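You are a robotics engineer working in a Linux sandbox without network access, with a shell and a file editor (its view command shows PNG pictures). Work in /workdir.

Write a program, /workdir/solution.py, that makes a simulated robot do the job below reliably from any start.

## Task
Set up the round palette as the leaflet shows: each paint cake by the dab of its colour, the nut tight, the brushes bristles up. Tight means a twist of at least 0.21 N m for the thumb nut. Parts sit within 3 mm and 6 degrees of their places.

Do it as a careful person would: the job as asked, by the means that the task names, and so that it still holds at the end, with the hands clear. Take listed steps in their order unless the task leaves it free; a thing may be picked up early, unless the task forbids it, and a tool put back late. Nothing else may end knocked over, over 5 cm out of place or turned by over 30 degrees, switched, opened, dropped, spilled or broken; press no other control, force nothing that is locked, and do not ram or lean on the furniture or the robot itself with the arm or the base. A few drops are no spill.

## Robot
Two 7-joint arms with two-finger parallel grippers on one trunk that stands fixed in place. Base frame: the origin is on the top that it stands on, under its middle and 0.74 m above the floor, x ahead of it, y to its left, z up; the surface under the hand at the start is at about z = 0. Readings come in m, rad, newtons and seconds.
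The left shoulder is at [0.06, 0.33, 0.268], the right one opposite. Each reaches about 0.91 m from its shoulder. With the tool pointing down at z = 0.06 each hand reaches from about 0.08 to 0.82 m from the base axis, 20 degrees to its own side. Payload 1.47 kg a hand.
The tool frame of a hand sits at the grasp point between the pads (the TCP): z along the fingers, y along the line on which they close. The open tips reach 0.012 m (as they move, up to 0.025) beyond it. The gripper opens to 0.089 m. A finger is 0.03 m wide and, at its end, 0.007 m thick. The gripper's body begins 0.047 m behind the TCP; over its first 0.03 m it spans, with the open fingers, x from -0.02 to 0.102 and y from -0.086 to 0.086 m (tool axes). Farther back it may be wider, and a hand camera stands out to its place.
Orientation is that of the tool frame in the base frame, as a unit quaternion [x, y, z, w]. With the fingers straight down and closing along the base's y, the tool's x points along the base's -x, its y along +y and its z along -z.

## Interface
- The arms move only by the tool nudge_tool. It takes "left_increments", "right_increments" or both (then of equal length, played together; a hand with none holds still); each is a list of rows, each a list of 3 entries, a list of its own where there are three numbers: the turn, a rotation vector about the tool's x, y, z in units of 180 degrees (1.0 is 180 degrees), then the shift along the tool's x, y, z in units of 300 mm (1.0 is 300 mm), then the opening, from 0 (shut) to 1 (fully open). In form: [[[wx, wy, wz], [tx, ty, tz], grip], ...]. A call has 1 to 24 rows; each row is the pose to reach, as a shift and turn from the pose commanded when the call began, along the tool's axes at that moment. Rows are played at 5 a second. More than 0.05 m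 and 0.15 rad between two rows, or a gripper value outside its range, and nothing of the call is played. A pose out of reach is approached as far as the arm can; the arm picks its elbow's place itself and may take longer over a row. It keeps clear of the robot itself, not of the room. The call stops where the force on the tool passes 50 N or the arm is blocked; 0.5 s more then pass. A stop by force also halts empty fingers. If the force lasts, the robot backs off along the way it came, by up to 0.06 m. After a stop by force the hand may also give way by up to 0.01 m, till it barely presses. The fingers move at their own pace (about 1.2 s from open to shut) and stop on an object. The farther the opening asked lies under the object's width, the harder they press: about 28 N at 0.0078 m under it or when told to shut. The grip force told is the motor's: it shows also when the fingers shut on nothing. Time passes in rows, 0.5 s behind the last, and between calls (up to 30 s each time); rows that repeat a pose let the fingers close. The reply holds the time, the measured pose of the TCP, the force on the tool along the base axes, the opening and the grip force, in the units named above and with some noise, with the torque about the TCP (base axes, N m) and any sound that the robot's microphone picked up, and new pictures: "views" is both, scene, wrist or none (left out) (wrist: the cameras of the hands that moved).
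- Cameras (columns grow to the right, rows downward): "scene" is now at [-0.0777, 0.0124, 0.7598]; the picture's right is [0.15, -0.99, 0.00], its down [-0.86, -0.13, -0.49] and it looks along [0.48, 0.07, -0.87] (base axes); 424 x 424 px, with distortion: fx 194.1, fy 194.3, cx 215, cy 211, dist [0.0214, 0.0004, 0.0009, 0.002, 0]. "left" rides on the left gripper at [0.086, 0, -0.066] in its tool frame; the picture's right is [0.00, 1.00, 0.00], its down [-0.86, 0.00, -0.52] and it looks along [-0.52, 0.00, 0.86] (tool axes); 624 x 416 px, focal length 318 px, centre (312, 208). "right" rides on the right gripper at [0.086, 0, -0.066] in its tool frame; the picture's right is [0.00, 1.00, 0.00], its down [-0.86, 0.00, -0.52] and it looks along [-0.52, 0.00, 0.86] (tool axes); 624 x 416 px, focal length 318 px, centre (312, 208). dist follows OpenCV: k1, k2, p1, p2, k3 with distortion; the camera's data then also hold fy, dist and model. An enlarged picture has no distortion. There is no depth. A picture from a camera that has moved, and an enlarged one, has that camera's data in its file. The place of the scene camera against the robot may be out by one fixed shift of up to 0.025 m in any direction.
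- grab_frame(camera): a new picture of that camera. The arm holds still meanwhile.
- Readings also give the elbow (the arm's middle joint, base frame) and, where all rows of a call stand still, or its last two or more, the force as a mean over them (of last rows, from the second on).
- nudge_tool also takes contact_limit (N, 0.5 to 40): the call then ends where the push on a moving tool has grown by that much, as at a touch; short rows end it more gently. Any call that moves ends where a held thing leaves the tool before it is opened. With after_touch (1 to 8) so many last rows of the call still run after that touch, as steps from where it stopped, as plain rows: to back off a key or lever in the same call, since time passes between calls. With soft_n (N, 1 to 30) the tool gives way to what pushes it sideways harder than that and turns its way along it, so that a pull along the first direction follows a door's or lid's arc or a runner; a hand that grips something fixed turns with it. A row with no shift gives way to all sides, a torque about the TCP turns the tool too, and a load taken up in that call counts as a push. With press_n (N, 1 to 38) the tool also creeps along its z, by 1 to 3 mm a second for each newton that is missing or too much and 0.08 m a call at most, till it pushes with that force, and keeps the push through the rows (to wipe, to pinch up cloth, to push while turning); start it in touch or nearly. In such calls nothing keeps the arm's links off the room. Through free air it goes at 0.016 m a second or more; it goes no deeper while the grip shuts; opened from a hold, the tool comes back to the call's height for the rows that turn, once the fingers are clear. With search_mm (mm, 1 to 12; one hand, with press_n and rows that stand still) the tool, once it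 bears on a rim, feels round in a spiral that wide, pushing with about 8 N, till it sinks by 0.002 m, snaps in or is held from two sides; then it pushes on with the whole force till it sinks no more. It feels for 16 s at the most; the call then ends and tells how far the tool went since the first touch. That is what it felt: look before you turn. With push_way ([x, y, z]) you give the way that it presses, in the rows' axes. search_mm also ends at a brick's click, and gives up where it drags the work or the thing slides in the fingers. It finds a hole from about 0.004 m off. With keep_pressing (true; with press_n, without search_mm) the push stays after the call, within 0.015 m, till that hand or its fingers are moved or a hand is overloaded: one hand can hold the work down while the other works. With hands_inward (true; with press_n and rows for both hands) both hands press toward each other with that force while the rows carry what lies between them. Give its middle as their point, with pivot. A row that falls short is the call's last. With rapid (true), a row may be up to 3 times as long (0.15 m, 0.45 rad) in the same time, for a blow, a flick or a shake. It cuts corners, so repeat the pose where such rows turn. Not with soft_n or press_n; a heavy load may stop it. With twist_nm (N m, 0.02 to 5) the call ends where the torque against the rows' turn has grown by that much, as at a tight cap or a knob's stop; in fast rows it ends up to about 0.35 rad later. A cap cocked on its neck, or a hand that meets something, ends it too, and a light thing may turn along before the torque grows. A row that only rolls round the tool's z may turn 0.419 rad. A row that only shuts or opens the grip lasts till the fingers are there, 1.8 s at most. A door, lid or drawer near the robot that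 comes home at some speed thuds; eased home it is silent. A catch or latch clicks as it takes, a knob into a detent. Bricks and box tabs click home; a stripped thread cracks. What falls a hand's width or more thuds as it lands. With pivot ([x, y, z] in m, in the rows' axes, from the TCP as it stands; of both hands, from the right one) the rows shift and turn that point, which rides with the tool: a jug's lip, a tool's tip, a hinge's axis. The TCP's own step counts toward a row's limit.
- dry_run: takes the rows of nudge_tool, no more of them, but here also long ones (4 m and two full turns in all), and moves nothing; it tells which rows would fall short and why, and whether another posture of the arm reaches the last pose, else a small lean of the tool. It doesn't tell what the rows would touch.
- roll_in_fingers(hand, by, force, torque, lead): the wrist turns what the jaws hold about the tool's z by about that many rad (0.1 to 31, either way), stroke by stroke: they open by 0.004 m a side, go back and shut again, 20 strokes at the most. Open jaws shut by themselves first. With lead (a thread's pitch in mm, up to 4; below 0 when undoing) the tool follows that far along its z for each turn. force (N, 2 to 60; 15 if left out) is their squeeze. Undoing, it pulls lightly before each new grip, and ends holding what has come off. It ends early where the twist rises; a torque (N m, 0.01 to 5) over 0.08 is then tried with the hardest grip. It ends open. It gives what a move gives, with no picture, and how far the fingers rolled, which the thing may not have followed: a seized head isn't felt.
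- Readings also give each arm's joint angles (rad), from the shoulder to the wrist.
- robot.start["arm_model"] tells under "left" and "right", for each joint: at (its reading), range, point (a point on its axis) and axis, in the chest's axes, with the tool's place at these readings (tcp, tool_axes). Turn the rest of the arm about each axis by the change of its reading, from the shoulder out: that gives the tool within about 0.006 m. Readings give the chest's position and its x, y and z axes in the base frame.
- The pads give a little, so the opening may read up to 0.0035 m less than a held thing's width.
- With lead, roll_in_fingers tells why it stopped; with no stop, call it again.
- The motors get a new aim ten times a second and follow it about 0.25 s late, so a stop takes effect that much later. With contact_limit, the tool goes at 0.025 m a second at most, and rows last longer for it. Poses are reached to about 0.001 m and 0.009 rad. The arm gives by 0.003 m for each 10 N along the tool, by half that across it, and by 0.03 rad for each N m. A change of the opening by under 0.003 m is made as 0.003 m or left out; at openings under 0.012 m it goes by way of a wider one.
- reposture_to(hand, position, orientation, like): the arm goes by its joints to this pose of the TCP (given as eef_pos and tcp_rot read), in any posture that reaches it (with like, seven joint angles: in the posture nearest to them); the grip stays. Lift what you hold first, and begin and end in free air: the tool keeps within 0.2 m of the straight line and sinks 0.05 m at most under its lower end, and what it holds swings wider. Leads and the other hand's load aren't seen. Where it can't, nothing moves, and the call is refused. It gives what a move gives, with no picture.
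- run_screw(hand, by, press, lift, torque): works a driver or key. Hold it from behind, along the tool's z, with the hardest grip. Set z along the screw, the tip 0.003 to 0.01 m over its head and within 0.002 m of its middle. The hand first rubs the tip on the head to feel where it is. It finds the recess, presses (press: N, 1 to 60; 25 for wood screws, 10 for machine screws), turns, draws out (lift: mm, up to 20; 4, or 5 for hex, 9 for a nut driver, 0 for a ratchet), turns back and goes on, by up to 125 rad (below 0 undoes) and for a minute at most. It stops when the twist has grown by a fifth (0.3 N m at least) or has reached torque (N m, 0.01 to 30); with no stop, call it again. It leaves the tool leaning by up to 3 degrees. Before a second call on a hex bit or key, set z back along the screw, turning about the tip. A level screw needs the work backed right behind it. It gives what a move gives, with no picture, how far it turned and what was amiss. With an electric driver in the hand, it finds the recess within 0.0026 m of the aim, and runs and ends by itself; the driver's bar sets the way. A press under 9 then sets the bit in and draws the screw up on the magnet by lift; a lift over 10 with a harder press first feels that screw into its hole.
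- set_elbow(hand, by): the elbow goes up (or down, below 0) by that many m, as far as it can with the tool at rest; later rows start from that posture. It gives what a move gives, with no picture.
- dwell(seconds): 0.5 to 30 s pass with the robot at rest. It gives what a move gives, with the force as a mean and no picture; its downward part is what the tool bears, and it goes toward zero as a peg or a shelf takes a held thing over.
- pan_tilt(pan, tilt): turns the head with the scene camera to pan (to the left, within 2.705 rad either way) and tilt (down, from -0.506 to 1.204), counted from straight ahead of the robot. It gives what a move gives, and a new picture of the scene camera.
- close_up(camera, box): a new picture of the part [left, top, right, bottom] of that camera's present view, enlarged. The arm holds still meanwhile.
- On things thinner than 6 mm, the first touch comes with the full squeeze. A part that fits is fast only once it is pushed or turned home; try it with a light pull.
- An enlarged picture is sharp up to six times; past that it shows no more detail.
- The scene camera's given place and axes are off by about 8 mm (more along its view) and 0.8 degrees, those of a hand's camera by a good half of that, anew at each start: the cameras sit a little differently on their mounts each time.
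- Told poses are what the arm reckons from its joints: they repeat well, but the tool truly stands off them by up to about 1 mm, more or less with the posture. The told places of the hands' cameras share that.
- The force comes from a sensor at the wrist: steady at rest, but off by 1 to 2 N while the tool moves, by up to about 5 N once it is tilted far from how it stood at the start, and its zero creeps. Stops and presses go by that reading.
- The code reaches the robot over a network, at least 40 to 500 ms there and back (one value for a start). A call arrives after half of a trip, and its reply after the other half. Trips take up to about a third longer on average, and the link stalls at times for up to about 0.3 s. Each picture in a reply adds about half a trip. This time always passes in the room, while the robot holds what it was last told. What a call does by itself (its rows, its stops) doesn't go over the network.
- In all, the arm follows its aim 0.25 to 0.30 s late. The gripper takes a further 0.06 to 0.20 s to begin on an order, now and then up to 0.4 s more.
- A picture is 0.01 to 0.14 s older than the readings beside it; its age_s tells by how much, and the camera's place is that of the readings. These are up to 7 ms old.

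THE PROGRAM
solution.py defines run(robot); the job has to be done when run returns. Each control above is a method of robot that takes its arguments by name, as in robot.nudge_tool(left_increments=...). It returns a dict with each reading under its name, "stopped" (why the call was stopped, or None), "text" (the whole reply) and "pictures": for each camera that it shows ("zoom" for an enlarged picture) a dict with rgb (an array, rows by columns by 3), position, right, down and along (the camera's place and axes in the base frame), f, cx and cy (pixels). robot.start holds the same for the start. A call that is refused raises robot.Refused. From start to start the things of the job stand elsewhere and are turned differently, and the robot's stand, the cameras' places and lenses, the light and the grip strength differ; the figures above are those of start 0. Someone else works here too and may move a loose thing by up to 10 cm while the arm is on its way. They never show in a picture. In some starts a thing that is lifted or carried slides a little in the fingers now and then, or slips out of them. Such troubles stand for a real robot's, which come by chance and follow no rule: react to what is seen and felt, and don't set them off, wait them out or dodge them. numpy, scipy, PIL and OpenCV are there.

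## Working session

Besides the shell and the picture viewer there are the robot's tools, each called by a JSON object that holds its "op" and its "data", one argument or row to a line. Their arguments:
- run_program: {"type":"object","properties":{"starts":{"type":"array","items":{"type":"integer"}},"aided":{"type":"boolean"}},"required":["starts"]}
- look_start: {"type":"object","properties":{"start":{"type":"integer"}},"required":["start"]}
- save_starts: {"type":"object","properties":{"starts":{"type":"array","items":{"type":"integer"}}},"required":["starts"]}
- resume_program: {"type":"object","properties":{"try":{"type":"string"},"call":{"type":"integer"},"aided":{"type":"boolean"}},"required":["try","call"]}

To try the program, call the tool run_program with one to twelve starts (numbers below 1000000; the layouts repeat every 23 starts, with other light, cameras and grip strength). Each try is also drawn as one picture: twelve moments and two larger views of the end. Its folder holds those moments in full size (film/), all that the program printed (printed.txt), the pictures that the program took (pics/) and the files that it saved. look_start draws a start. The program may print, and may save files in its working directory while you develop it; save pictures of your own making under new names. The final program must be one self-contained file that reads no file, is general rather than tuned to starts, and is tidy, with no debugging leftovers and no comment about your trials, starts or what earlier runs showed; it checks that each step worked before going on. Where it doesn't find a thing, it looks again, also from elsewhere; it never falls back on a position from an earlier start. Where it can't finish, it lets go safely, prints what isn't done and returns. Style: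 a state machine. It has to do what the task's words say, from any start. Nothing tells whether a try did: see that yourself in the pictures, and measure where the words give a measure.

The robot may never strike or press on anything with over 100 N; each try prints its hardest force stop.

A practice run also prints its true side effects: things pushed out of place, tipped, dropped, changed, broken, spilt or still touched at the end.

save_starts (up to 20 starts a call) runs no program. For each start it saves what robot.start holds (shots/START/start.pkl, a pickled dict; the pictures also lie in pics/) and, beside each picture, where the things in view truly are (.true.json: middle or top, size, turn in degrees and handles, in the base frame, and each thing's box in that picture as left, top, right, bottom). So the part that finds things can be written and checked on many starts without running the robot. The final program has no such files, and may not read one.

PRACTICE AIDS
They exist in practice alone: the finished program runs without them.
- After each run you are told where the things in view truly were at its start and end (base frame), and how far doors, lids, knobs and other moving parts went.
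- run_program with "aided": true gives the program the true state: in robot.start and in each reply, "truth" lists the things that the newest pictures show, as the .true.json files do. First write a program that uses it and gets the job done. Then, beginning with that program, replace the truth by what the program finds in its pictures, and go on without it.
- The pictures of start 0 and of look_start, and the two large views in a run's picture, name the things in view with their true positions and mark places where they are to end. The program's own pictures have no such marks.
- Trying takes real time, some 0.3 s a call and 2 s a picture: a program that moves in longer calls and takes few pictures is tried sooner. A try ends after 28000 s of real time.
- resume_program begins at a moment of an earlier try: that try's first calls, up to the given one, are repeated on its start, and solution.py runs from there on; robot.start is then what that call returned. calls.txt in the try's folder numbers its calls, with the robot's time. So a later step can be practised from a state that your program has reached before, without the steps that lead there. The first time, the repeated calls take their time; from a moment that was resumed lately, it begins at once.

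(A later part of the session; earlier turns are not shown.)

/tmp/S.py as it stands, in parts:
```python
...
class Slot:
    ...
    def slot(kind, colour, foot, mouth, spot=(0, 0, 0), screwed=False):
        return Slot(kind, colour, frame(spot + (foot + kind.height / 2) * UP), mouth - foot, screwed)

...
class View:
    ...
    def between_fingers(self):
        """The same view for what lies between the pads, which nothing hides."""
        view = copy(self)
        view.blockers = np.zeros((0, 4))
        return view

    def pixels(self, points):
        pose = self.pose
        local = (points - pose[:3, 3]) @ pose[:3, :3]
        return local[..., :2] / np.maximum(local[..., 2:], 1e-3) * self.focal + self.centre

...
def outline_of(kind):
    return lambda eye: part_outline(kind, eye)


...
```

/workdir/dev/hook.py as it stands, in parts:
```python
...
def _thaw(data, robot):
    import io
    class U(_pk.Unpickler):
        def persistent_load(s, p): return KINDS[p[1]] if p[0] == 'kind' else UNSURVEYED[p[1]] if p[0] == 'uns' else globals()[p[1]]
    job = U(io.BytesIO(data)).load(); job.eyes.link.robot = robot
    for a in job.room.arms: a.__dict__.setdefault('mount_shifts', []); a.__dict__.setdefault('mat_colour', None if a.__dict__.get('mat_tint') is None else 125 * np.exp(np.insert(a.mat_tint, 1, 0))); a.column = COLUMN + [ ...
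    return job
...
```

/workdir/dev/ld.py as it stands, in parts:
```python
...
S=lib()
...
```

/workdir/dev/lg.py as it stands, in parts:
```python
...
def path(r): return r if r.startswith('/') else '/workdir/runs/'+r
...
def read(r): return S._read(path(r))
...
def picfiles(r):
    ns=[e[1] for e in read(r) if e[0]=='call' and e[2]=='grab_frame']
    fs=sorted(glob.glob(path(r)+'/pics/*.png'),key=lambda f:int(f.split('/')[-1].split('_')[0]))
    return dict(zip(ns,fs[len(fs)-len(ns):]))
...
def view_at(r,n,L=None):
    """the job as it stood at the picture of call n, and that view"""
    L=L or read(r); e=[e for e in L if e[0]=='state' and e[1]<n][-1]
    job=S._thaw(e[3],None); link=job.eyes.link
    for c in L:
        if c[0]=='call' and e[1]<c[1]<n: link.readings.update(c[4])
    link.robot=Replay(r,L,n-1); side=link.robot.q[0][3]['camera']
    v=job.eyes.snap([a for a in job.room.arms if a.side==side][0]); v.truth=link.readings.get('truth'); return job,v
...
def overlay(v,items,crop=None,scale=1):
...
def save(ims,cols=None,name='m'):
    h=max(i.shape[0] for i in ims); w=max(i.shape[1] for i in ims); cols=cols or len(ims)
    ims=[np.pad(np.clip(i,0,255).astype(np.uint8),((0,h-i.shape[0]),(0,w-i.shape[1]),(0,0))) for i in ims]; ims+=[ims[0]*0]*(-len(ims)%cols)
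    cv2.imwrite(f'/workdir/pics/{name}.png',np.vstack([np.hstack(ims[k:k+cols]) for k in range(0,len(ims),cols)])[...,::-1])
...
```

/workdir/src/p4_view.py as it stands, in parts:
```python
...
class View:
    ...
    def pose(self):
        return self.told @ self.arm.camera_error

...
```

```bash
cd /workdir; cat dev/lg.py; cat src/p7_eyes.py
```

```text
# log tools: python3 dev/lg.py RUN [from [to]]
import sys; sys.path[:0]=['/workdir/dev']
from ld import *
import re
exec(open('/workdir/dev/hook.py').read().split('def run(robot)')[0],S.__dict__)
def path(r): return r if r.startswith('/') else '/workdir/runs/'+r
import functools
@functools.cache
def read(r): return S._read(path(r))
import functools
@functools.cache
def picfiles(r):
    ns=[e[1] for e in read(r) if e[0]=='call' and e[2]=='grab_frame']
    fs=sorted(glob.glob(path(r)+'/pics/*.png'),key=lambda f:int(f.split('/')[-1].split('_')[0]))
    return dict(zip(ns,fs[len(fs)-len(ns):]))
def withpics(r,n,rep):
    rep=dict(rep)
    if rep.get('pictures'):
        rep['pictures']={k:{**v,'rgb':cv2.imread(picfiles(r)[n])[...,::-1]} for k,v in rep['pictures'].items()}
    return rep
class Replay:
    class Refused(Exception): pass
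    def __init__(s,r,L,n):
        s.r=r; s.q=[e for e in L if e[0] in('call','refused') and e[1]>n]; s.start=L[0][1]
    def __getattr__(s,name):
        def call(**kw):
            e=s.q.pop(0); assert e[2]==name,(e[1],e[2],name)
            s.n=e[1]
            if e[0]=='refused': raise s.Refused(e[4])
            return withpics(s.r,e[1],e[4])
        return call
def job_at(r,n,L=None,name=None):
    L=L or read(r); e=[e for e in L if e[0]=='state' and e[1]<=n and name in(None,e[2])][-1]
    return S._thaw(e[3],Replay(r,L,e[1])),S.State[e[2]]
def view_at(r,n,L=None):
    """the job as it stood at the picture of call n, and that view"""
    L=L or read(r); e=[e for e in L if e[0]=='state' and e[1]<n][-1]
    job=S._thaw(e[3],None); link=job.eyes.link
    for c in L:
        if c[0]=='call' and e[1]<c[1]<n: link.readings.update(c[4])
    link.robot=Replay(r,L,n-1); side=link.robot.q[0][3]['camera']
    v=job.eyes.snap([a for a in job.room.arms if a.side==side][0]); v.truth=link.readings.get('truth'); return job,v
def show(r,a=0,b=10**9):
    for e in read(r):
        if e[0]=='start' or not a<=e[1]<=b: continue
        if e[0]=='state': print(f'-- {e[2]} {e[4]} t={e[5]:.0f}')
        elif e[0]=='refused': print(e[1],e[2],'REFUSED',e[4][:150])
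        else:
            kw,rep=e[3],e[4]; h=kw.get('hand') or kw.get('camera') or ('left' if 'left_increments' in kw else 'right')
            if e[2]=='grab_frame': print(e[1],'pic',h); continue
            rows=kw.get(h+'_increments'); o={k:(np.round(v,3).tolist()) for k,v in kw.items() if k not in('hand','position','orientation','like',h+'_increments')}
            print(e[1],e[2][:5],h[0],f'{len(rows)}r g{rows[-1][2]*88.8:.1f}' if rows else '',o or '',np.round(np.array(rep[h+'_eef_pos'])*1000,1).tolist(),'F',rep[h+'_wrist_force'],'w',rep[h+'_width'],rep[h+'_gripper_force'],re.sub(r'\(.*?hand\)','',rep['stopped'] or '')[:70])
def overlay(v,items,crop=None,scale=1):
    im=np.clip(v.image,0,255).astype(np.uint8)
    x0,y0,x1,y1=crop or (0,0,*v.size); im=cv2.resize(im[y0:y1,x0:x1],None,fx=scale,fy=scale,interpolation=cv2.INTER_CUBIC)
    for outline,pose,solids in items:
        t=S.trace(v,outline,pose,0,solids)
        if t:
            for p,s,e in zip(v.pixels(S.apply(pose,t.points)),t.sharp,abs(t.misfit(pose))):
                q=(p-[x0,y0]+.5)*scale-.5; cv2.circle(im,tuple(map(int,q.round())),1,(0,255,0) if s and e<1.2 else (255,0,0) if s else (0,0,255),-1)
    return im

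def setbacks(r):
    """(first call, last call, state, slot) of the states that ended in a setback"""
    st=[e for e in read(r) if e[0]=='state']
    return [(a[1]+1,b[1],a[2],a[4]) for a,b in zip(st,st[1:]) if b[2]=='RECOVER']
def pics_in(r,a,b): return [e[1] for e in read(r) if e[0]=='call' and e[2]=='grab_frame' and a<=e[1]<=b]
def save(ims,cols=None,name='m'):
    h=max(i.shape[0] for i in ims); w=max(i.shape[1] for i in ims); cols=cols or len(ims)
    ims=[np.pad(np.clip(i,0,255).astype(np.uint8),((0,h-i.shape[0]),(0,w-i.shape[1]),(0,0))) for i in ims]; ims+=[ims[0]*0]*(-len(ims)%cols)
    cv2.imwrite(f'/workdir/pics/{name}.png',np.vstack([np.hstack(ims[k:k+cols]) for k in range(0,len(ims),cols)])[...,::-1])
if __name__=='__main__': show(sys.argv[1],*map(int,sys.argv[2:]))
# ---------------------------------------------------------------------------------------------
# Looking
# ---------------------------------------------------------------------------------------------

IN_HAND = (0.004, 0.0007, 0.004, 0.01, 0.12, 0.02)      # slack between the pads, in tool axes
IN_HAND_UNTURNED = (0.004, 0.0007, 0.004, 0.01, 0.003, 0.02)
SLIDES = [frame((x, 0, z), (0, turn, 0)) for turn in (0, 0.2, -0.2)
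          for x in (0, 0.006, -0.006) for z in (0, 0.006, -0.004)]
CALIBRATION_VIEWS = ((0.42, LOOKING_DOWN), (0.24, LOOKING_DOWN),     # distance and pitch
                     (0.22, 0.15), (0.26, 0.9), (0.22, -0.15))


class Eyes:
    """Takes the hand cameras to where they see what is asked for, and keeps the room up to date."""

    def __init__(self, link, room):
        self.link, self.room = link, room

    def snap(self, arm):
        picture = self.link.call("grab_frame", camera=arm.side)["pictures"][arm.side]
        body = [arm.column, arm.shape(arm.joints[None])[1][0], self.room.other(arm).balls(), MAST]
        return View(arm, picture, np.vstack(body))

    def look_at(self, arm, target, distance, pitch=LOOKING_DOWN, earlier=(), sides=()):
        """A view of target from about that distance and pitch, unlike the earlier views.

        If sides are given, the camera should stand in one of these directions from the target.
        """
        self.room.make_way_for(arm)
        yaws, pitches, scales = (grid.ravel() for grid in np.meshgrid(
            round_trip(10), np.array([-0.45, -0.15, 0.15, LOOKING_DOWN, 0.9]), np.array([1, 1.35])))
        poses = yawed(yaws) @ FINGERS_DOWN @ frame(turn=np.outer(pitches, [0, 1, 0]))
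        sights = apply(poses @ CAMERA_MOUNT, np.array([[0, -0.15 * distance, distance]]))[:, 0]
        eyes = (poses @ CAMERA_MOUNT)[:, :3, 3]
        poses = moved(poses, target - eyes - (sights - eyes) * scales[:, None])
        eyes = (poses @ CAMERA_MOUNT)[:, :3, 3]
        costs = 1.5 * np.abs(pitches - pitch) + 2 * (scales - 1)
        if len(sides):
            costs += 6 * (1 - (unit(eyes - target) @ np.transpose(sides)).max(1))
        for view in earlier:
            costs += 2 * np.maximum(1 - norm(turn_of(inverse(view.tool) @ poses)) / 1.6, 0)
        blockers = np.vstack([arm.column, self.room.other(arm).balls(), MAST]) + [0, 0, 0, 0.015]
        sightlines = target + np.linspace(0.15, 1, 30)[:, None, None] * (eyes - target)
        solids = [solid for solid in self.room.uprights() if solid not in UNSURVEYED]
        costs += 3 * shadowed(target, eyes, blockers) + 3 * (nearest(solids, sightlines).min(0) < 0.008)
        self.room.travel_to_any(arm, poses, costs)
        return self.snap(arm)

    def screens(self, view, without=None):
        """What may hide something from the view, besides the robot."""
        arm = view.arm
        load = [solid_of(arm.load.kind, view.tool @ arm.hold)] if arm.load else []
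        return self.room.uprights(without) + self.room.wells() + load

    # -- the table and the dish ---------------------------------------------------------------

    def spot_dish(self, views):
        """Places the dish where the latest view that shows it has it. Returns whether one does."""
        pose = next((pose for pose in map(find_dish, reversed(views)) if pose is not None), None)
        if pose is not None:
            self.room.place_dish(pose)
        return pose is not None

    def chart(self, views):
        """Charts the mat and the fixtures behind it. Returns the map of the table."""
        room = self.room
        points, seen, bare = chart_mat(views, room.dish[:3, 3] * [1, 0, 0])
        room.fixtures = backdrop(points, bare, room.dish)
        room.mat = cv2.convexHull(points[bare][:, :2].astype(np.float32))
        return points, seen, bare

    def calibrate(self, arm):
        """Fits the camera's error on its mount to views of the dish. Returns the widest of them."""
        room = self.room
        for _ in range(3):
            arm.camera_error, views = np.eye(4), []
            middle = room.dish[:3, 3] + DISH_FLOOR * UP
            for distance, pitch in CALIBRATION_VIEWS:
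                views.append(self.look_at(arm, middle, distance, pitch, views))
            if self.spot_dish(views):
                found = fit(views, dish_rim, room.dish, UNTURNED, 0.03, calibrate=True)
                for reach in (0.008, 0.003):
                    found = fit(views, dish_outline, found.pose, ON_A_LEVEL, reach, calibrate=True)
                if found.support > 0.7:
                    room.place_dish(levelled(found.pose, 0))
                    return views[0]
        raise Setback(f"the {arm.side} camera's views of the dish do not agree")

    def sight_dish(self, view):
        """The dish's pose by a view, if that shows it about where it stood."""
        solids = self.screens(view)
        found = fit([view], dish_outline, self.room.dish, ON_A_LEVEL, 0.004, solids)
        dabs = apply(found.pose, SPOKES * DAB_RING + DAB_LEVEL * UP)
        gaps = np.array(list(map(colour_gap, view.colours(dabs), DAB_ORDER)))[view.shows(dabs, solids)]
        if len(gaps) < 2 or np.median(gaps) > 0.3 or found.support < 0.6:
            return None
        return levelled(found.pose, 0)

    def follow_dish(self, view):
        """Corrects the dish's pose by a view. Returns whether that shows it where it stood."""
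        pose = self.sight_dish(view)
        if pose is not None:
            self.room.place_dish(pose)
        return pose is not None

    def register(self, view):
        """Shifts a view so that it has the dish where the room has. Returns whether it shows it."""
        pose = self.sight_dish(view)
        if pose is not None:
            view.told = moved(view.told, self.room.dish[:3, 3] - pose[:3, 3])
        return pose is not None

    def view_dish(self, arm, pitch=LOOKING_DOWN, earlier=(), sides=()):
        """A view of the dish, by which its pose is corrected; it is sought if it has moved."""
        views = list(earlier)
        for distance in (0.27, 0.42, 0.42):
            view = self.look_at(arm, self.room.dish[:3, 3] + 0.04 * UP, distance, pitch, views, sides)
            if self.follow_dish(view) or self.spot_dish([view]) and self.follow_dish(view):
                return view
            views.append(view)
        raise Setback("the dish is not to be seen")

    def seat_of(self, view, part, slot):
        """The part's pose in the dish's frame if the view shows it in that slot, else None."""
        kind, dish, solids = slot.kind, self.room.dish, self.room.solids(part)
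        found = fit([view], outline_of(kind), dish @ slot.pose,
                    IN_A_HOLE if kind is BRUSH else ON_A_LEVEL, 0.003, solids)
        seat = inverse(dish) @ found.pose
        seated = (found.support + kind.mirror > 0.6 and found.shown > 0.3 and slot.holds(seat)
                  and (kind is SLEEVE or colour_of(view, kind, found.pose, solids)[0] == slot.colour))
        return seat if seated else None

    # -- the load -----------------------------------------------------------------------------

    def measure_hold(self, view, side_view=None):
        """Finds how the load sits in the fingers, from the hand's own view and one from aside."""
        arm, kind, best = view.arm, view.arm.load.kind, None
        views = [view.between_fingers()] + ([side_view] if side_view else [])
        slack = IN_HAND_UNTURNED if kind is BRUSH and not side_view else IN_HAND
        for slide in SLIDES:
            guess = view.tool @ slide @ arm.hold
            found = fit(views, outline_of(kind), guess, slack, 0.003, axes=view.tool)
            if best is None or found.support > best.support + 0.06:
                best = found
            if best.support > 0.82:
                break
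        if best.support + kind.mirror < 0.6:
            raise Setback(f"the {arm.load} is not to be made out in the fingers")
        arm.hold = inverse(view.tool) @ best.pose

    def view_from_aside(self, arm):
        """A view of the load's lower end by the other hand, if that can get there."""
        held = arm.pose @ arm.hold
        target = held[:3, 3] - held[:3, 2] * arm.load.kind.height / 2
        try:
            view = self.look_at(self.room.other(arm), target, 0.25, -0.15,
                                sides=np.outer([1, -1], arm.pose[:3, 1]))
        except NoWay:
            view = None
        self.room.make_way_for(arm)
        return view

    # -- the loose parts ----------------------------------------------------------------------

    def recall(self, views, part):
        """What is left of a part's last sighting after these views."""
        if not part.merit:
            return None
        filling = balls_of(part.kind, part.pose)[:, :3]
        clear = [view for view in views if view.shows(filling, self.room.uprights(part)).mean() > 0.9]
        if not clear:
            return Sighting(part.pose, part.colour, min(part.merit, 0.8))
        least = 0.5 if part.upset else 0.6
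        again = distinct(part.kind, [inspect(view, part.kind, part.pose, least) for view in clear])
        return next((sighting for sighting in again if sighting.colour == part.colour), None)

    def notice(self, views, reach, centre=None):
        """Updates the loose parts by what the views show near centre, or near their middles.

        An upset part is left to seek, save a sleeve that stands: that shows too little colour.
        """
        room = self.room
        for kind in KINDS:
            loose = [part for part in room.loose() if part.kind is kind]
            upset = {part.colour for part in loose if part.upset and kind is not SLEEVE}
            rests = [part.rest for part in room.parts if part.rest and kind is not BRUSH]
            found = distinct(kind, [
                sighting for view in views if loose
                for sighting in sightings(view, kind, view.middle if centre is None else centre, reach)
                if room.is_on_mat(sighting.pose[:3, 3]) and nearest(rests, sighting.pose[:3, 3]) > 0])
            for colour in dict.fromkeys(part.colour for part in loose):
                alike = [part for part in loose if part.colour == colour]
                recalled = [self.recall(views, part) for part in alike]
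                if colour in upset:
                    for part, sighting in zip(alike, recalled):
                        room.note(part, sighting)
                else:
                    pool = [sighting for sighting in found if sighting.colour == colour] + recalled
                    for part, sighting in allotment(alike, distinct(kind, pool)[:len(alike)]):
                        room.note(part, sighting)

    def seek(self, view, part, tried):
        """Looks closely at the patches of a lost part's colour in a view, until it is found.

        tried lists the places that have been looked at in vain.
        """
        room = self.room
        known, alike = room.uprights(), room.look_alikes(part.colour)
        wide = redraw(view, part.colour, known, alike)
        hints = [hint for hint in patches(wide, part.kind) if room.mat_margin(hint) > -0.02
                 and all(norm(hint - place) > 0.02 for place in tried)][:6]
        guesses = [locate([view], [wide], part, hint, known) for hint in hints]
        for guess in distinct(part.kind, [guess for guess in guesses if guess.merit > 0.45])[:3]:
            hint, close = hints[guesses.index(guess)], []
            tried.append(hint)
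            middle = view.on_level(view.pixels(guess.pose[:3, 3]), HINT_LEVEL)
            for _ in range(3):
                close.append(self.look_at(view.arm, middle, 0.2, 0.15, close))
            redrawn = [redraw(each, part.colour, known, alike) for each in close]
            found = locate([view, *close], [wide, *redrawn], part, hint, known)
            if found.merit > 0.65:
                part.upset = True
                room.note(part, found)
                return


def allotment(parts, found):
    """Pairs each of these like parts with the sighting that is nearest to it, or with None."""
    gaps = [[1.0 if part.pose is None else norm(part.pose[:3, 3] - sighting.pose[:3, 3])
             for sighting in found] for part in parts]
    chosen = dict(zip(*linear_sum_assignment(np.reshape(gaps, (len(parts), len(found))))))
    return [(part, found[chosen[row]] if row in chosen else None) for row, part in enumerate(parts)]
```

```bash
cd /workdir; python3 - <<'P'
import sys; sys.path[:0]=['/workdir/dev']
from lg import *
ims=[cv2.imread(f'/workdir/runs/034_start440/pics/{n}_left.png')[...,::-1] for n in (633,637,641)]
r='034_start96'
for n in (561,567,570,578,584,587):
    ims.append(cv2.imread(picfiles(r)[n])[...,::-1])
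save(ims,3)
P
python3 dev/lg.py 034_start96 535 560 | cut -c1-200; cat runs/034_start96/printed.txt | tail -30
```

```text
535 repos r   [323.5, -378.7, 199.0] F [-0.9, -0.4, -0.7] w 0.0119 28.1 
536 pic right
537 repos r   [227.1, -320.3, 377.1] F [-0.2, 0.8, -0.2] w 0.0119 27.7 
538 repos r   [330.6, -249.6, 334.6] F [0.2, 0.3, -0.1] w 0.0119 27.7 
-- ALIGN brush t=991
539 repos l   [369.3, 491.9, 467.2] F [0.5, 0.3, 0.5] w 0.0116 0.0 
540 repos l   [437.4, -194.2, 316.9] F [0.1, -0.2, -0.3] w 0.0116 0.0 
541 pic left
542 repos l   [428.3, 201.4, 543.5] F [0.6, -0.4, 0.4] w 0.0116 0.0 
543 repos l   [229.5, 661.7, 369.9] F [-0.3, 0.6, 0.2] w 0.0116 0.1 
544 pic right
545 nudge r 6r g1.2 {'contact_limit': 8} [329.3, -251.4, 232.0] F [0.2, 0.4, -0.1] w 0.0119 28.1 
-- INSERT brush t=1004
546 nudge r 1r g1.2 {'contact_limit': 8} [329.5, -251.1, 225.8] F [0.4, 0.3, -0.1] w 0.0119 28.0 
547 nudge r 9r g1.2 {'contact_limit': 8} [331.4, -249.8, 143.1] F [-0.7, 2.7, 1.3] w 0.0119 27.8 stopped in row 9 : the force on the tool changed by as much as was ask
-- RELEASE brush t=1010
548 nudge r 1r g20.2  [331.3, -250.3, 142.9] F [0.4, 0.6, -0.1] w 0.0205 0.1 
549 nudge r 10r g20.2  [326.8, -252.3, 335.3] F [0.5, 0.4, -0.2] w 0.0205 0.0 
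-- VERIFY brush t=1013
550 repos r   [303.0, -126.1, 262.4] F [-0.1, 0.3, 0.0] w 0.0205 0.1 
551 pic right
-- CHOOSE brush t=1015
-- APPROACH brush t=1015
552 nudge r 1r g25.2  [302.7, -126.4, 262.4] F [-0.1, 0.0, 0.0] w 0.0257 0.1 
553 repos r   [365.6, 183.0, 151.8] F [-0.1, 0.6, 0.3] w 0.0257 0.0 
554 pic right
555 nudge r 2r g25.2  [366.1, 180.8, 86.5] F [0.0, 0.6, 0.2] w 0.0257 0.1 
-- GRASP brush t=1020
556 pic right
557 nudge r 2r g25.2 {'contact_limit': 5} [366.2, 181.4, 36.0] F [-0.2, 0.6, 0.3] w 0.0257 0.0 
558 nudge r 1r g1.2  [366.2, 181.4, 36.0] F [-0.1, 0.5, 0.4] w 0.0119 27.9 
559 nudge r 6r g1.2  [364.8, 181.0, 151.7] F [-0.2, 0.4, -0.1] w 0.0119 28.2 
-- CARRY brush t=1026
560 repos r   [405.8, -126.4, 262.5] F [0.0, 0.5, 0.1] w 0.0119 27.8 
DROP purple paint cake
grasp: the purple paint cake has left the fingers
DROP spacer sleeve
grasp: the spacer sleeve has left the fingers
insert: the thumb nut stopped 2.2 mm over its seat
DROP brush
grasp: the brush has left the fingers
insert: the brush has met nothing at its seat
insert: the brush stopped 11.1 mm over its seat
align: as the brush sits in the fingers, they have no room
the palette is set up
calls 663 sim 1216 real 1975 cpu 79
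```

View /workdir/pics/m.png

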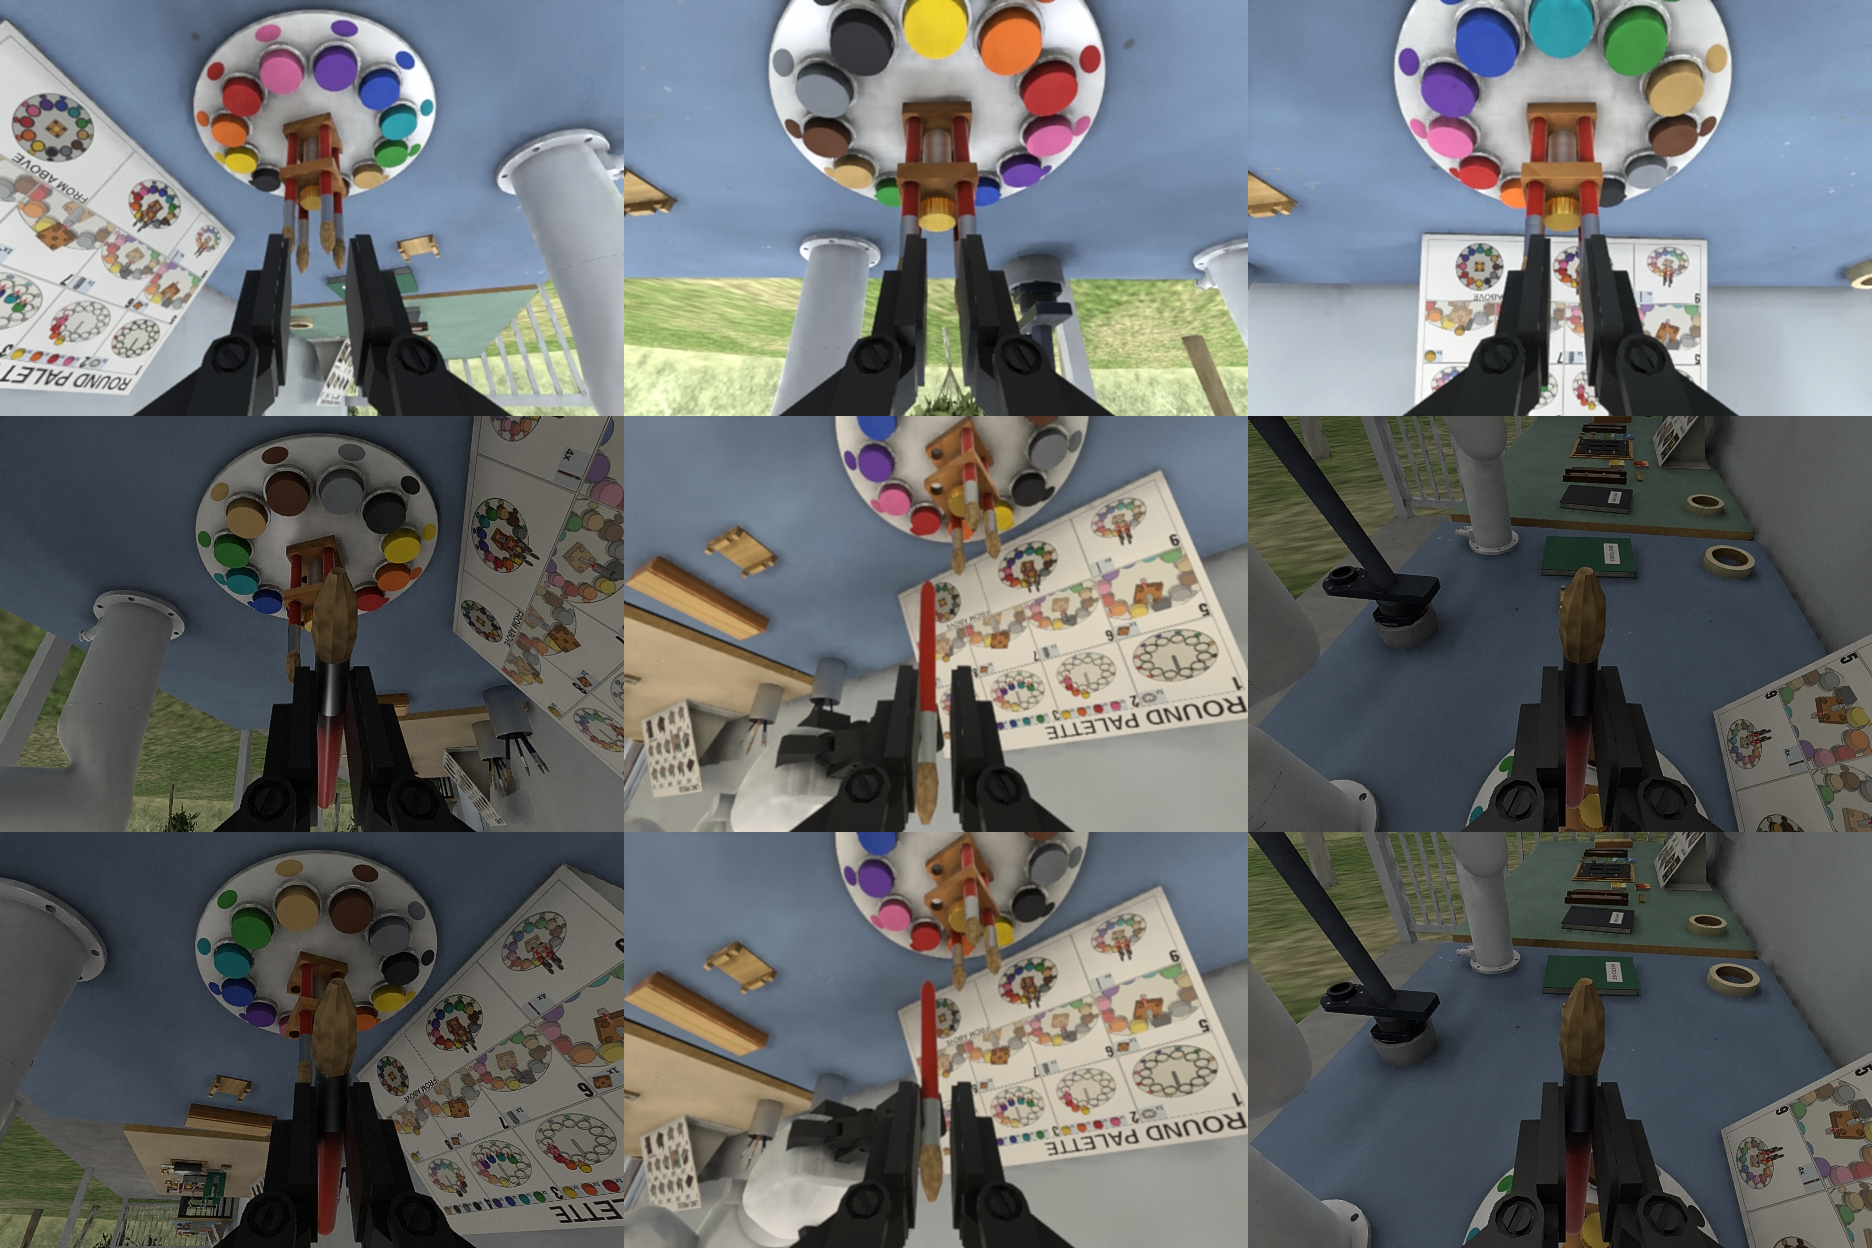

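```bash
cd /workdir; python3 - <<'P'
import sys; sys.path[:0]=['/workdir/dev']
from lg import *
r='034_start96'
L=read(r)
for e in L:
    if e[0]=='state' and 552<=e[1]<=660 and 'brush' in str(e[4]):
        job=S._thaw(e[3],None); a=job.arm
        h=a.hold
        print(e[1],e[2],a.side,'hold t',np.round(h[:3,3]*1000,1),'axis',np.round(h[:3,2],3),'slot',np.round(job.slot.pose[:3,3]*1000,1) if job.slot else None)
P
cat src/p5_fit.py; sed -n 1,200p src/p4_view.py
```

```text
555 GRASP right hold t [-26.3  -0.   29.5] axis [ 0.976  0.    -0.219] slot [-18.7 -18.7  93. ]
559 CARRY right hold t [-26.3  -0.   29.5] axis [ 0.976  0.    -0.219] slot [-18.7 -18.7  93. ]
564 ALIGN right hold t [-28.    1.2  35.6] axis [ 0.975 -0.01  -0.222] slot [-18.6 -19.6  93. ]
571 INSERT right hold t [-28.5   1.5  42.5] axis [ 0.981 -0.011 -0.195] slot [-18.6 -19.6  93. ]
573 RECOVER right hold t [-28.5   1.5  42.5] axis [ 0.981 -0.011 -0.195] slot [-18.6 -19.6  93. ]
575 CARRY right hold t [-28.5   1.5  42.5] axis [ 0.981 -0.011 -0.195] slot [-18.6 -19.6  93. ]
581 ALIGN right hold t [-11.4   0.7  29.6] axis [ 0.981 -0.02  -0.194] slot [-18.6 -19.6  93. ]
588 INSERT right hold t [-15.7   0.8  24.4] axis [ 0.991 -0.011 -0.135] slot [-18.6 -19.6  93. ]
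593 RECOVER right hold t [-15.7   0.8  24.4] axis [ 0.991 -0.011 -0.135] slot [-18.6 -19.6  93. ]
595 CARRY right hold t [-15.7   0.8  24.4] axis [ 0.991 -0.011 -0.135] slot [-18.6 -19.6  93. ]
601 ALIGN right hold t [-10.2   0.7  28.1] axis [ 0.991 -0.016 -0.135] slot [-18.6 -19.6  93. ]
607 RECOVER right hold t [-10.1   0.6  23.6] axis [ 0.994 -0.017 -0.103] slot [-18.6 -19.6  93. ]
609 CARRY right hold t [-10.1   0.6  23.6] axis [ 0.994 -0.017 -0.103] slot [-18.6 -19.6  93. ]
612 SET_DOWN right hold t [-3.1  0.4 26.2] axis [ 0.954 -0.026 -0.298] slot [-18.6 -19.6  93. ]
615 RECOVER right hold t [-3.1  0.4 26.2] axis [ 0.954 -0.026 -0.298] slot [-18.6 -19.6  93. ]
616 CHOOSE right hold t [-3.1  0.4 26.2] axis [ 0.954 -0.026 -0.298] slot [-18.6 -19.6  93. ]
616 SEARCH right hold t [-3.1  0.4 26.2] axis [ 0.954 -0.026 -0.298] slot [-18.6 -19.6  93. ]
625 CHOOSE right hold t [-3.1  0.4 26.2] axis [ 0.954 -0.026 -0.298] slot [-18.6 -19.6  93. ]
625 APPROACH right hold t [-3.1  0.4 26.2] axis [ 0.954 -0.026 -0.298] slot [-18.6 -19.6  93. ]
630 GRASP right hold t [37.5 -0.  38.9] axis [-0.932  0.    -0.362] slot [-18.6 -19.6  93. ]
634 CARRY right hold t [37.5 -0.  38.9] axis [-0.932  0.    -0.362] slot [-18.6 -19.6  93. ]
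640 ALIGN right hold t [36.9  0.3 38.9] axis [-0.933  0.004 -0.361] slot [-18.6 -19.6  93. ]
647 INSERT right hold t [35.1  0.3 41.1] axis [-0.933  0.002 -0.36 ] slot [-18.6 -19.6  93. ]
649 RELEASE right hold t [35.1  0.3 41.1] axis [-0.933  0.002 -0.36 ] slot [-18.6 -19.6  93. ]
651 VERIFY right hold t [35.1  0.3 41.1] axis [-0.933  0.002 -0.36 ] slot [-18.6 -19.6  93. ]
653 CHOOSE right hold t [35.1  0.3 41.1] axis [-0.933  0.002 -0.36 ] slot [-18.6 -19.6  93. ]
# ---------------------------------------------------------------------------------------------
# Fitting outlines to pictures
#
# An outline is an array (n, 4, 3): for each sample of an edge its point, its tangent and the
# normals of the two faces that meet there.
# ---------------------------------------------------------------------------------------------

EDGE_CONTRAST = 6.0
ON_A_LEVEL = (0.01, 0.01, 0.00005, 0.0005, 0.0005, 0.2)      # slack of a thing that stands flat
UNTURNED = (0.01, 0.01, 0.00005, 0.0005, 0.0005, 0.0005)
ROUGHLY_FLAT = (0.01, 0.01, 0.01, 0.02, 0.02, 0.2)
IN_A_HOLE = (0.01, 0.01, 0.00005, 0.02, 0.02, 0.2)
ANY_WAY = (0.005, 0.005, 0.005, 0.15, 0.15, 0.15)
CAMERA_SLACK = np.array([0.004, 0.004, 0.004, 0.01, 0.01, 0.01])


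def edge_samples(points, tangents, face, other_face):
    return np.stack(np.broadcast_arrays(points, unit(tangents), face, other_face), 1)


def oval_edge(half_axes, count, centre, face=None, wall=False):
    """A round edge: on a face, on a wall, or where the two meet."""
    outward = heading(round_trip(count) + np.pi / count)
    scale = np.append(np.broadcast_to(half_axes, 2), 0)
    return edge_samples(centre + outward * scale, np.cross(UP, outward) * scale,
                        outward if face is None else face, outward if wall else face)


def square_edge(half_side, count, level, face, wall=False):
    outward = np.repeat(heading(round_trip(4)), count, 0)
    along = np.cross(UP, outward)
    shares = np.tile(np.linspace(-1, 1, count + 2)[1:-1], 4)[:, None]
    return edge_samples((outward + along * shares) * half_side + level * UP, along,
                        face, outward if wall else face)


def flank_edges(radius, levels, eye):
    """The two lines where a cylinder's wall turns away from the eye."""
    spread = np.arccos(min(radius / norm(eye[:2]), 1))
    outward = heading(np.arctan2(eye[1], eye[0]) + np.repeat([-spread, spread], len(levels)))
    points = outward * radius + np.outer(np.tile(levels, 2), UP)
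    return edge_samples(points, UP, unit(eye - points), unit(eye - points))


def rounded_edges(kind, eye):
    """Where the rounded rims of a cylinder turn away from the eye."""
    outward = np.tile(heading(round_trip(48)), (2, 1))
    face = np.outer(np.repeat([1, -1], 48), UP)
    cores = outward * (kind.radius - kind.rounding) + face * (kind.height / 2 - kind.rounding)
    sight = unit(eye - cores)
    on_wall, on_face = (np.sum(sight * normal, 1, keepdims=True) for normal in (outward, face))
    points = cores + kind.rounding * unit(np.abs(on_face) * outward + np.abs(on_wall) * face)
    return edge_samples(points, np.cross(UP, outward), sight, sight)[(on_wall * on_face)[:, 0] < 0]


def brush_end(eye):
    """The stretch of the handle's blunt end that stands out against the background."""
    foot = -BRUSH.height / 2 * UP
    near = unit(eye * [1, 1, 0]) * np.sign(eye[2] - foot[2])
    rim = oval_edge(BRUSH_END_RADIUS, 16, foot, unit(eye - foot))
    return rim[rim[:, 0] @ near > 0.5 * BRUSH_END_RADIUS]


def far_mouth(eye):
    """The stretch of the sleeve's far mouth that shows through its bore."""
    near = np.copysign(SLEEVE.height / 2, eye[2])
    mouth = oval_edge(SLEEVE_BORE, 24, -near * UP, unit(eye))
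    passing = mouth[:, 0] + (eye - mouth[:, 0]) * 2 * near / (eye[2] + near)
    return mouth[norm(passing[:, :2]) < SLEEVE_BORE - 0.001]


def placed(pose, outline):
    result = outline @ pose[:3, :3].T
    result[:, 0] += pose[:3, 3]
    return result


def face_outline(kind, side=1):
    """The edges of a part's upper (1) or lower (-1) face."""
    face, level = side * UP, side * kind.height / 2 + (side < 0) * kind.boss
    if kind.square:
        holes = [oval_edge(PLATE_HOLE_RADIUS, 8, hole + level * UP, face) for hole in PLATE_HOLES]
        return np.concatenate([square_edge(kind.radius, 10, level, face, wall=True),
                               square_edge(PLATE_SQUARE_HALF, 2, level, face), *holes])
    radius, count = (NUT_MEAN_RADIUS, 100) if kind is NUT else (kind.radius, 36)
    rim = oval_edge(radius, count, level * UP, face, wall=True)
    return np.concatenate([rim, oval_edge(SLEEVE_BORE, 24, level * UP, face)]) if kind is SLEEVE else rim


def part_outline(kind, eye):
    """All edges of a part that an eye at that place in its frame may see."""
    foot = -kind.height / 2
    if kind is BRUSH:
        bands = [oval_edge(kind.radius, 16, (foot + level) * UP, wall=True)
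                 for level in (BRUSH_HANDLE, BRUSH_FERRULE)]
        levels = foot + np.linspace(BRUSH_TAPER, BRUSH_HANDLE + 0.008, 24)
        return np.concatenate([flank_edges(kind.radius, levels, eye), brush_end(eye), *bands])
    if kind.rounding:
        edges = [rounded_edges(kind, eye)]
    else:
        edges = [face_outline(kind, 1), face_outline(kind, -1)]
    if kind.boss and eye[2] < 0.2 * norm(eye):
        edges += [oval_edge(NUT_BOSS_RADIUS, 20, foot * UP, -UP, wall=True),
                  oval_edge(NUT_BORE, 16, foot * UP, -UP)]
    if kind is SLEEVE:
        edges.append(far_mouth(eye))
    if not kind.square and norm(eye[:2]) > 0.25 * abs(eye[2]):
        levels = np.arange(foot + kind.boss + 0.003, -foot - 0.002, 0.003)
        edges.append(flank_edges(kind.radius, levels, eye))
    return np.concatenate(edges)


def dish_rim(_eye=None):
    return oval_edge(DISH_RADIUS - 0.0005, 72, (DISH_FLOOR - 0.001) * UP, UP)


def dish_outline(_eye=None):
    dab = oval_edge(DAB_HALF_AXES, 16, np.array([DAB_RING, 0, DAB_LEVEL]), UP)
    dabs = [placed(turn, dab) for turn in yawed(round_trip(len(DAB_ORDER)))]
    return np.concatenate([dish_rim(), *dabs])


@dataclass
class Trace:
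    """The edges that one view shows near an outline."""
    view: View
    points: np.ndarray      # the outline's samples that the view can show, in the thing's frame
    pixels: np.ndarray      # the nearest edge to each
    normals: np.ndarray
    sharp: np.ndarray       # whether there is an edge at all
    share: float            # of the samples that face the camera, those that it can show

    def misfit(self, pose):
        return np.sum((self.view.pixels(apply(pose, self.points)) - self.pixels) * self.normals, 1)


def trace(view, outline_for, pose, reach, solids):
    """Looks across each sample of the outline for the strongest edge within reach (m)."""
    outline = outline_for(apply(inverse(pose), view.eye[None])[0])
    points, tangents, *faces = placed(pose, outline).transpose(1, 0, 2)
    facing = np.max([np.sum(face * unit(view.eye - points), 1) for face in faces], 0) > 0.1
    shown = facing & view.shows(points, solids)
    if not shown.any():
        return None
    points, pixels = points[shown], view.pixels(points[shown])
    along = unit(view.pixels(points + 1e-4 * tangents[shown]) - pixels)
    normals = along[:, ::-1] * [1, -1]
    span = max(reach * view.scale(points).mean(), 2)
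    offsets = np.arange(-np.ceil(span) - 1.5, np.ceil(span) + 2, 0.5)
    strips = (pixels[:, None, None] + offsets[:, None, None] * normals[:, None, None]
              + np.array([-1, 0, 1])[:, None] * along[:, None, None])
    profiles = view.sample(strips.reshape(len(points), -1, 2)).reshape(len(points), -1, 3, 3).mean(2)
    slopes, offsets = norm(profiles[:, 4:] - profiles[:, :-4]) / 2, offsets[2:-2]
    before, here, after = slopes[:, :-2], slopes[:, 1:-1], slopes[:, 2:]
    peaks = np.where((here >= before) & (here >= after), here, 0)
    best = (np.sqrt(peaks) * np.exp(-0.5 * (offsets[1:-1] / span) ** 2)).argmax(1)
    rows = np.arange(len(points)), best
    fine = 0.25 * (after - before)[rows] / np.maximum((2 * here - before - after)[rows], 1e-3)
    found = pixels + (offsets[1:-1][best] + np.clip(fine, -0.25, 0.25))[:, None] * normals
    return Trace(view, outline[shown, 0], found, normals, peaks[rows] > EDGE_CONTRAST,
                 shown.sum() / facing.sum())


@dataclass
class Fit:
    pose: np.ndarray
    support: float      # share of the shown samples that lie on an edge
    shown: float        # share of the outline that the best view shows

    def merit(self, kind):
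        return min(self.support + kind.mirror, 1) * self.shown ** 0.3


def fit(views, outline_for, guess, slack, reach, solids=(), axes=np.eye(4), calibrate=False):
    """Moves a pose until its outline lies on the edges in the views.

    slack tells how far the guess may be out, in shift and turn along the given axes. With
    calibrate, the error of the camera on its mount is fitted too.
    """
    pivot = frame(guess[:3, 3], turn_of(axes))
    arm, slack = views[0].arm, np.array(slack)
    state = np.zeros(6)
    if calibrate:
        state = np.r_[state, np.r_[arm.camera_error[:3, 3], turn_of(arm.camera_error)] / CAMERA_SLACK]

    def pose_at(state):
        if calibrate:
            arm.camera_error = frame(*(state[6:] * CAMERA_SLACK).reshape(2, 3))
        return pivot @ frame(*(state[:6] * slack).reshape(2, 3)) @ inverse(pivot) @ guess

    def residuals(state):
        pose = pose_at(state)
        misfits = np.concatenate([each.misfit(pose)[each.sharp] for each in traces])
        return np.r_[2 * misfits / np.sqrt(1 + (misfits / tolerance) ** 2), state]

    for shrink in (1, 0.5, 0.25, 0):
        traces = [trace(view, outline_for, pose_at(state), reach * shrink, solids) for view in views]
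        traces = list(filter(None, traces))
        if not traces:
            return Fit(guess, 0.0, 0.0)
        tolerance = 0.8 + 0.5 * reach * shrink * views[0].scale(guess[:3, 3])
        state = least_squares(residuals, state, max_nfev=6).x
    pose = pose_at(state)
    near = [each.sharp & (np.abs(each.misfit(pose)) < 0.9 + 0.0002 * each.view.scale(pose[:3, 3]))
            for each in traces]
    return Fit(pose, np.concatenate(near).mean(), max(each.share for each in traces))


def edge_field(colours):
    """Direction of the edges in a map, as cosine and sine of twice their angle."""
    smooth = cv2.GaussianBlur(colours, (0, 0), 0.8)
    across, down = (cv2.Sobel(smooth, -1, *order) / 8 for order in ((1, 0), (0, 1)))
    strength = (across ** 2 + down ** 2).sum(-1) + EDGE_CONTRAST ** 2
    return (across ** 2 - down ** 2).sum(-1) / strength, (2 * across * down).sum(-1) / strength


def matches(view, outline, poses, centre, reach, cell=PLAN_CELL, least=0.45):
    """Where a flat outline, in one of the poses about the origin, shows near centre; best first."""
    level = placed(poses[0], outline)[0, 0, 2]
    margin = norm(apply(poses, outline[:, 0])[..., :2]).max()
    points, colours = view.plan(centre, reach + margin, level, cell)
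    field = edge_field(colours)
    half = int(margin / cell) + 2
    scores = []
    for pose in poses:
        samples = placed(pose, outline)
        columns, rows = np.rint(samples[:, 0, :2] / cell).astype(int).T + half
        doubled = 2 * np.arctan2(samples[:, 1, 1], samples[:, 1, 0])
        kernels = np.zeros((2, 2 * half + 1, 2 * half + 1), np.float32)
        weights = -np.array([np.cos(doubled), np.sin(doubled)]) / len(outline)
        np.add.at(kernels, (slice(None), rows, columns), weights)
        scores.append(sum(cv2.filter2D(part, -1, kernel) for part, kernel in zip(field, kernels)))
    best, turn = np.max(scores, 0), np.argmax(scores, 0)
    peaks = np.argwhere((best > least) & (best == ndimage.maximum_filter(best, half)))
    peaks = sorted((tuple(peak) for peak in peaks), key=lambda peak: -best[peak])
    return [moved(poses[turn[peak]], points[peak] * [1, 1, 0]) for peak in peaks
            if norm(points[peak][:2] - centre[:2]) < reach and view.shows(points[peak][None])[0]]

# ---------------------------------------------------------------------------------------------
# Pictures
# ---------------------------------------------------------------------------------------------

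LOOKING_DOWN = 0.5435       # pitch of the tool at which its camera looks straight down
MAT_COLOUR, MAT_TINT_SPREAD = np.array(COLOURS["mat"], float), 0.08
PLAN_CELL = 0.0015


def shadowed(eye, points, balls):
    """Whether a ball lies between the eye and each of the points."""
    ways = points - eye
    lengths = norm(ways)[..., None]
    offsets = balls[:, :3] - eye
    along = ways @ offsets.T / lengths
    near = np.clip(along, 0, lengths)
    return (norm(offsets) ** 2 - near * (2 * along - near) < balls[:, 3] ** 2).any(-1)


def hidden_by(solids, eye, points):
    """Whether a solid lies between the eye and each of the points."""
    ways = unit(eye - points)
    reach = norm(eye - points)
    gone = np.full(len(points), 0.002)
    hidden = np.zeros(len(points), bool)
    solids = [solid for solid in solids
              if shadowed(eye, points, np.array([[*solid.pose[:3, 3], solid.reach]])).any()]
    for _ in range(14):
        gap = nearest(solids, points + ways * gone[:, None], 0.1)
        hidden |= (gap < 0.0002) & (gone < reach)
        gone += np.maximum(gap, 0.002)
    return hidden


def tint_of(colours):
    """Log ratios of red and of blue to green; they do not depend on the brightness."""
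    logs = np.log(np.maximum(colours, 8))
    return logs[..., ::2] - logs[..., 1:2]


def mat_colour_in(rgb):
    """The mat's colour in a picture that shows much of it: the commonest bluish one."""
    colours = cv2.blur(rgb.astype(np.float32), (5, 5))[::4, ::4].reshape(-1, 3)
    colours = colours[colours[:, 1] >= 0.33 * np.percentile(colours[:, 1], 90)]
    tints = tint_of(colours)
    blueness = tints[:, 1] - tints[:, 0]
    chosen = blueness >= np.percentile(blueness, 70)
    for _ in range(4):
        gaps = norm(tints - np.median(tints[chosen], 0))
        chosen = gaps <= max(MAT_TINT_SPREAD, gaps.min())
    return np.maximum(np.median(colours[chosen], 0), 1)


def looks_like_mat(colours):
    return (norm(tint_of(colours) - tint_of(MAT_COLOUR)) < MAT_TINT_SPREAD) & (colours[..., 1] > 60)


class View:
    """A picture of a hand's camera, balanced so that the mat has its usual colour."""

    def __init__(self, arm, picture, body):
        axes = np.c_[picture["right"], picture["down"], picture["along"]]
        self.told = frame(picture["position"], Rotation.from_matrix(axes).as_rotvec())
        arm.mount_shifts.append((inverse(arm.pose @ CAMERA_MOUNT) @ self.told)[:3, 3])
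        self.arm = arm
        self.tool = self.told @ inverse(CAMERA_MOUNT @ frame(np.mean(arm.mount_shifts, 0)))
        fingers = carried(self.tool, finger_balls(arm.opening)) + [0, 0, 0, 0.0015]
        self.blockers = np.vstack([fingers, body])
        self.focal, self.centre = picture["f"], np.array([picture["cx"], picture["cy"]]) - 0.5
        rgb = np.ascontiguousarray(picture["rgb"])
        self.size = np.array(rgb.shape[1::-1])
        if arm.mat_colour is None:
            arm.mat_colour = mat_colour_in(rgb)
        self.image = (rgb * (MAT_COLOUR / arm.mat_colour)).astype(np.float32)
        smooth = cv2.blur(self.image, (3, 3))
        mat = looks_like_mat(smooth)
        if mat.mean() > 0.03:
            self.image *= MAT_COLOUR[1] / np.median(smooth[mat, 1])

    @property
    def pose(self):
        return self.told @ self.arm.camera_error

    @property
    def eye(self):
        return self.pose[:3, 3]

    @property
    def middle(self):
        """The point of the table in the picture's middle."""
        return self.on_level(self.centre, 0)

    def between_fingers(self):
        """The same view for what lies between the pads, which nothing hides."""
        view = copy(self)
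        view.blockers = np.zeros((0, 4))
        return view

    def pixels(self, points):
        pose = self.pose
        local = (points - pose[:3, 3]) @ pose[:3, :3]
        return local[..., :2] / np.maximum(local[..., 2:], 1e-3) * self.focal + self.centre

    def on_level(self, pixels, level):
        """The points at that height which the pixels show."""
        flat = (np.asarray(pixels, float) - self.centre) / self.focal
        rays = np.concatenate([flat, np.ones_like(flat[..., :1])], -1) @ self.pose[:3, :3].T
        return self.eye + rays * (level - self.eye[2]) / np.minimum(rays[..., 2:], -1e-3)

    def scale(self, points):
        """Pixels to the metre at the points."""
        return self.focal / norm(points - self.eye)

    def frames(self, pixels):
        return ((pixels > 3) & (pixels < self.size - 4)).all(-1)

    def shows(self, points, solids=()):
        """Whether the points lie in the picture, with no solid and none of the robot before them."""
        shown = self.frames(self.pixels(points))
        shown[shown] = ~shadowed(self.eye, points[shown], self.blockers)
        if len(solids) and shown.any():
            shown[shown] = ~hidden_by(solids, self.eye, points[shown])
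        return shown

    def sample(self, pixels):
        """The colours at pixels (..., 2)."""
        grid = pixels.reshape(-1, pixels.shape[-2], 2).astype(np.float32)
        colours = cv2.remap(self.image, grid, None, cv2.INTER_LINEAR, borderMode=cv2.BORDER_REPLICATE)
        return colours.reshape(pixels.shape[:-1] + self.image.shape[2:])

    def colours(self, points):
        return self.sample(self.pixels(points))

    def plan(self, centre, reach, level, cell=PLAN_CELL):
        """The picture as a map of the plane at that height: (its points, their colours)."""
        steps = np.arange(-reach, reach, cell)
        points = np.stack(np.meshgrid(centre[0] + steps, centre[1] + steps, [level]), -1)[:, :, 0]
        pose = self.pose
        lens = np.array([[self.focal, 0, self.centre[0]], [0, self.focal, self.centre[1]], [0, 0, 1]])
        warp = lens @ pose[:3, :3].T @ np.c_[[cell, 0, 0], [0, cell, 0], points[0, 0] - pose[:3, 3]]
        return points, cv2.warpPerspective(self.image, warp, points.shape[:2],
                                           flags=cv2.INTER_LINEAR | cv2.WARP_INVERSE_MAP)
```

```bash
cd /workdir; python3 - <<'P'
import sys; sys.path[:0]=['/workdir/dev']
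from lg import *
r='034_start96'
L=read(r)
def hold_at(n):
    e=[e for e in L if e[0]=='state' and e[1]>=n][0]; return S._thaw(e[3],None).arm.hold
nom=hold_at(559)
ims=[]
for n,m,own in ((561,564,561),(567,571,570),(570,571,570),(578,581,578),(584,588,587),(587,588,587)):
    job,v=view_at(r,n); _,vo=view_at(r,own)
    for h in (nom,hold_at(m)):
        vv=v.between_fingers() if n==own else v
        pose=vo.tool@h
        c=v.pixels(pose[:3,3]).astype(int)
        crop=(max(c[0]-80,0),100,max(c[0]-80,0)+160,416)
        ims.append(overlay(vv,[(S.outline_of(S.BRUSH),pose,())],crop,2))
save(ims,6)
P
```

```text
(no output)
```

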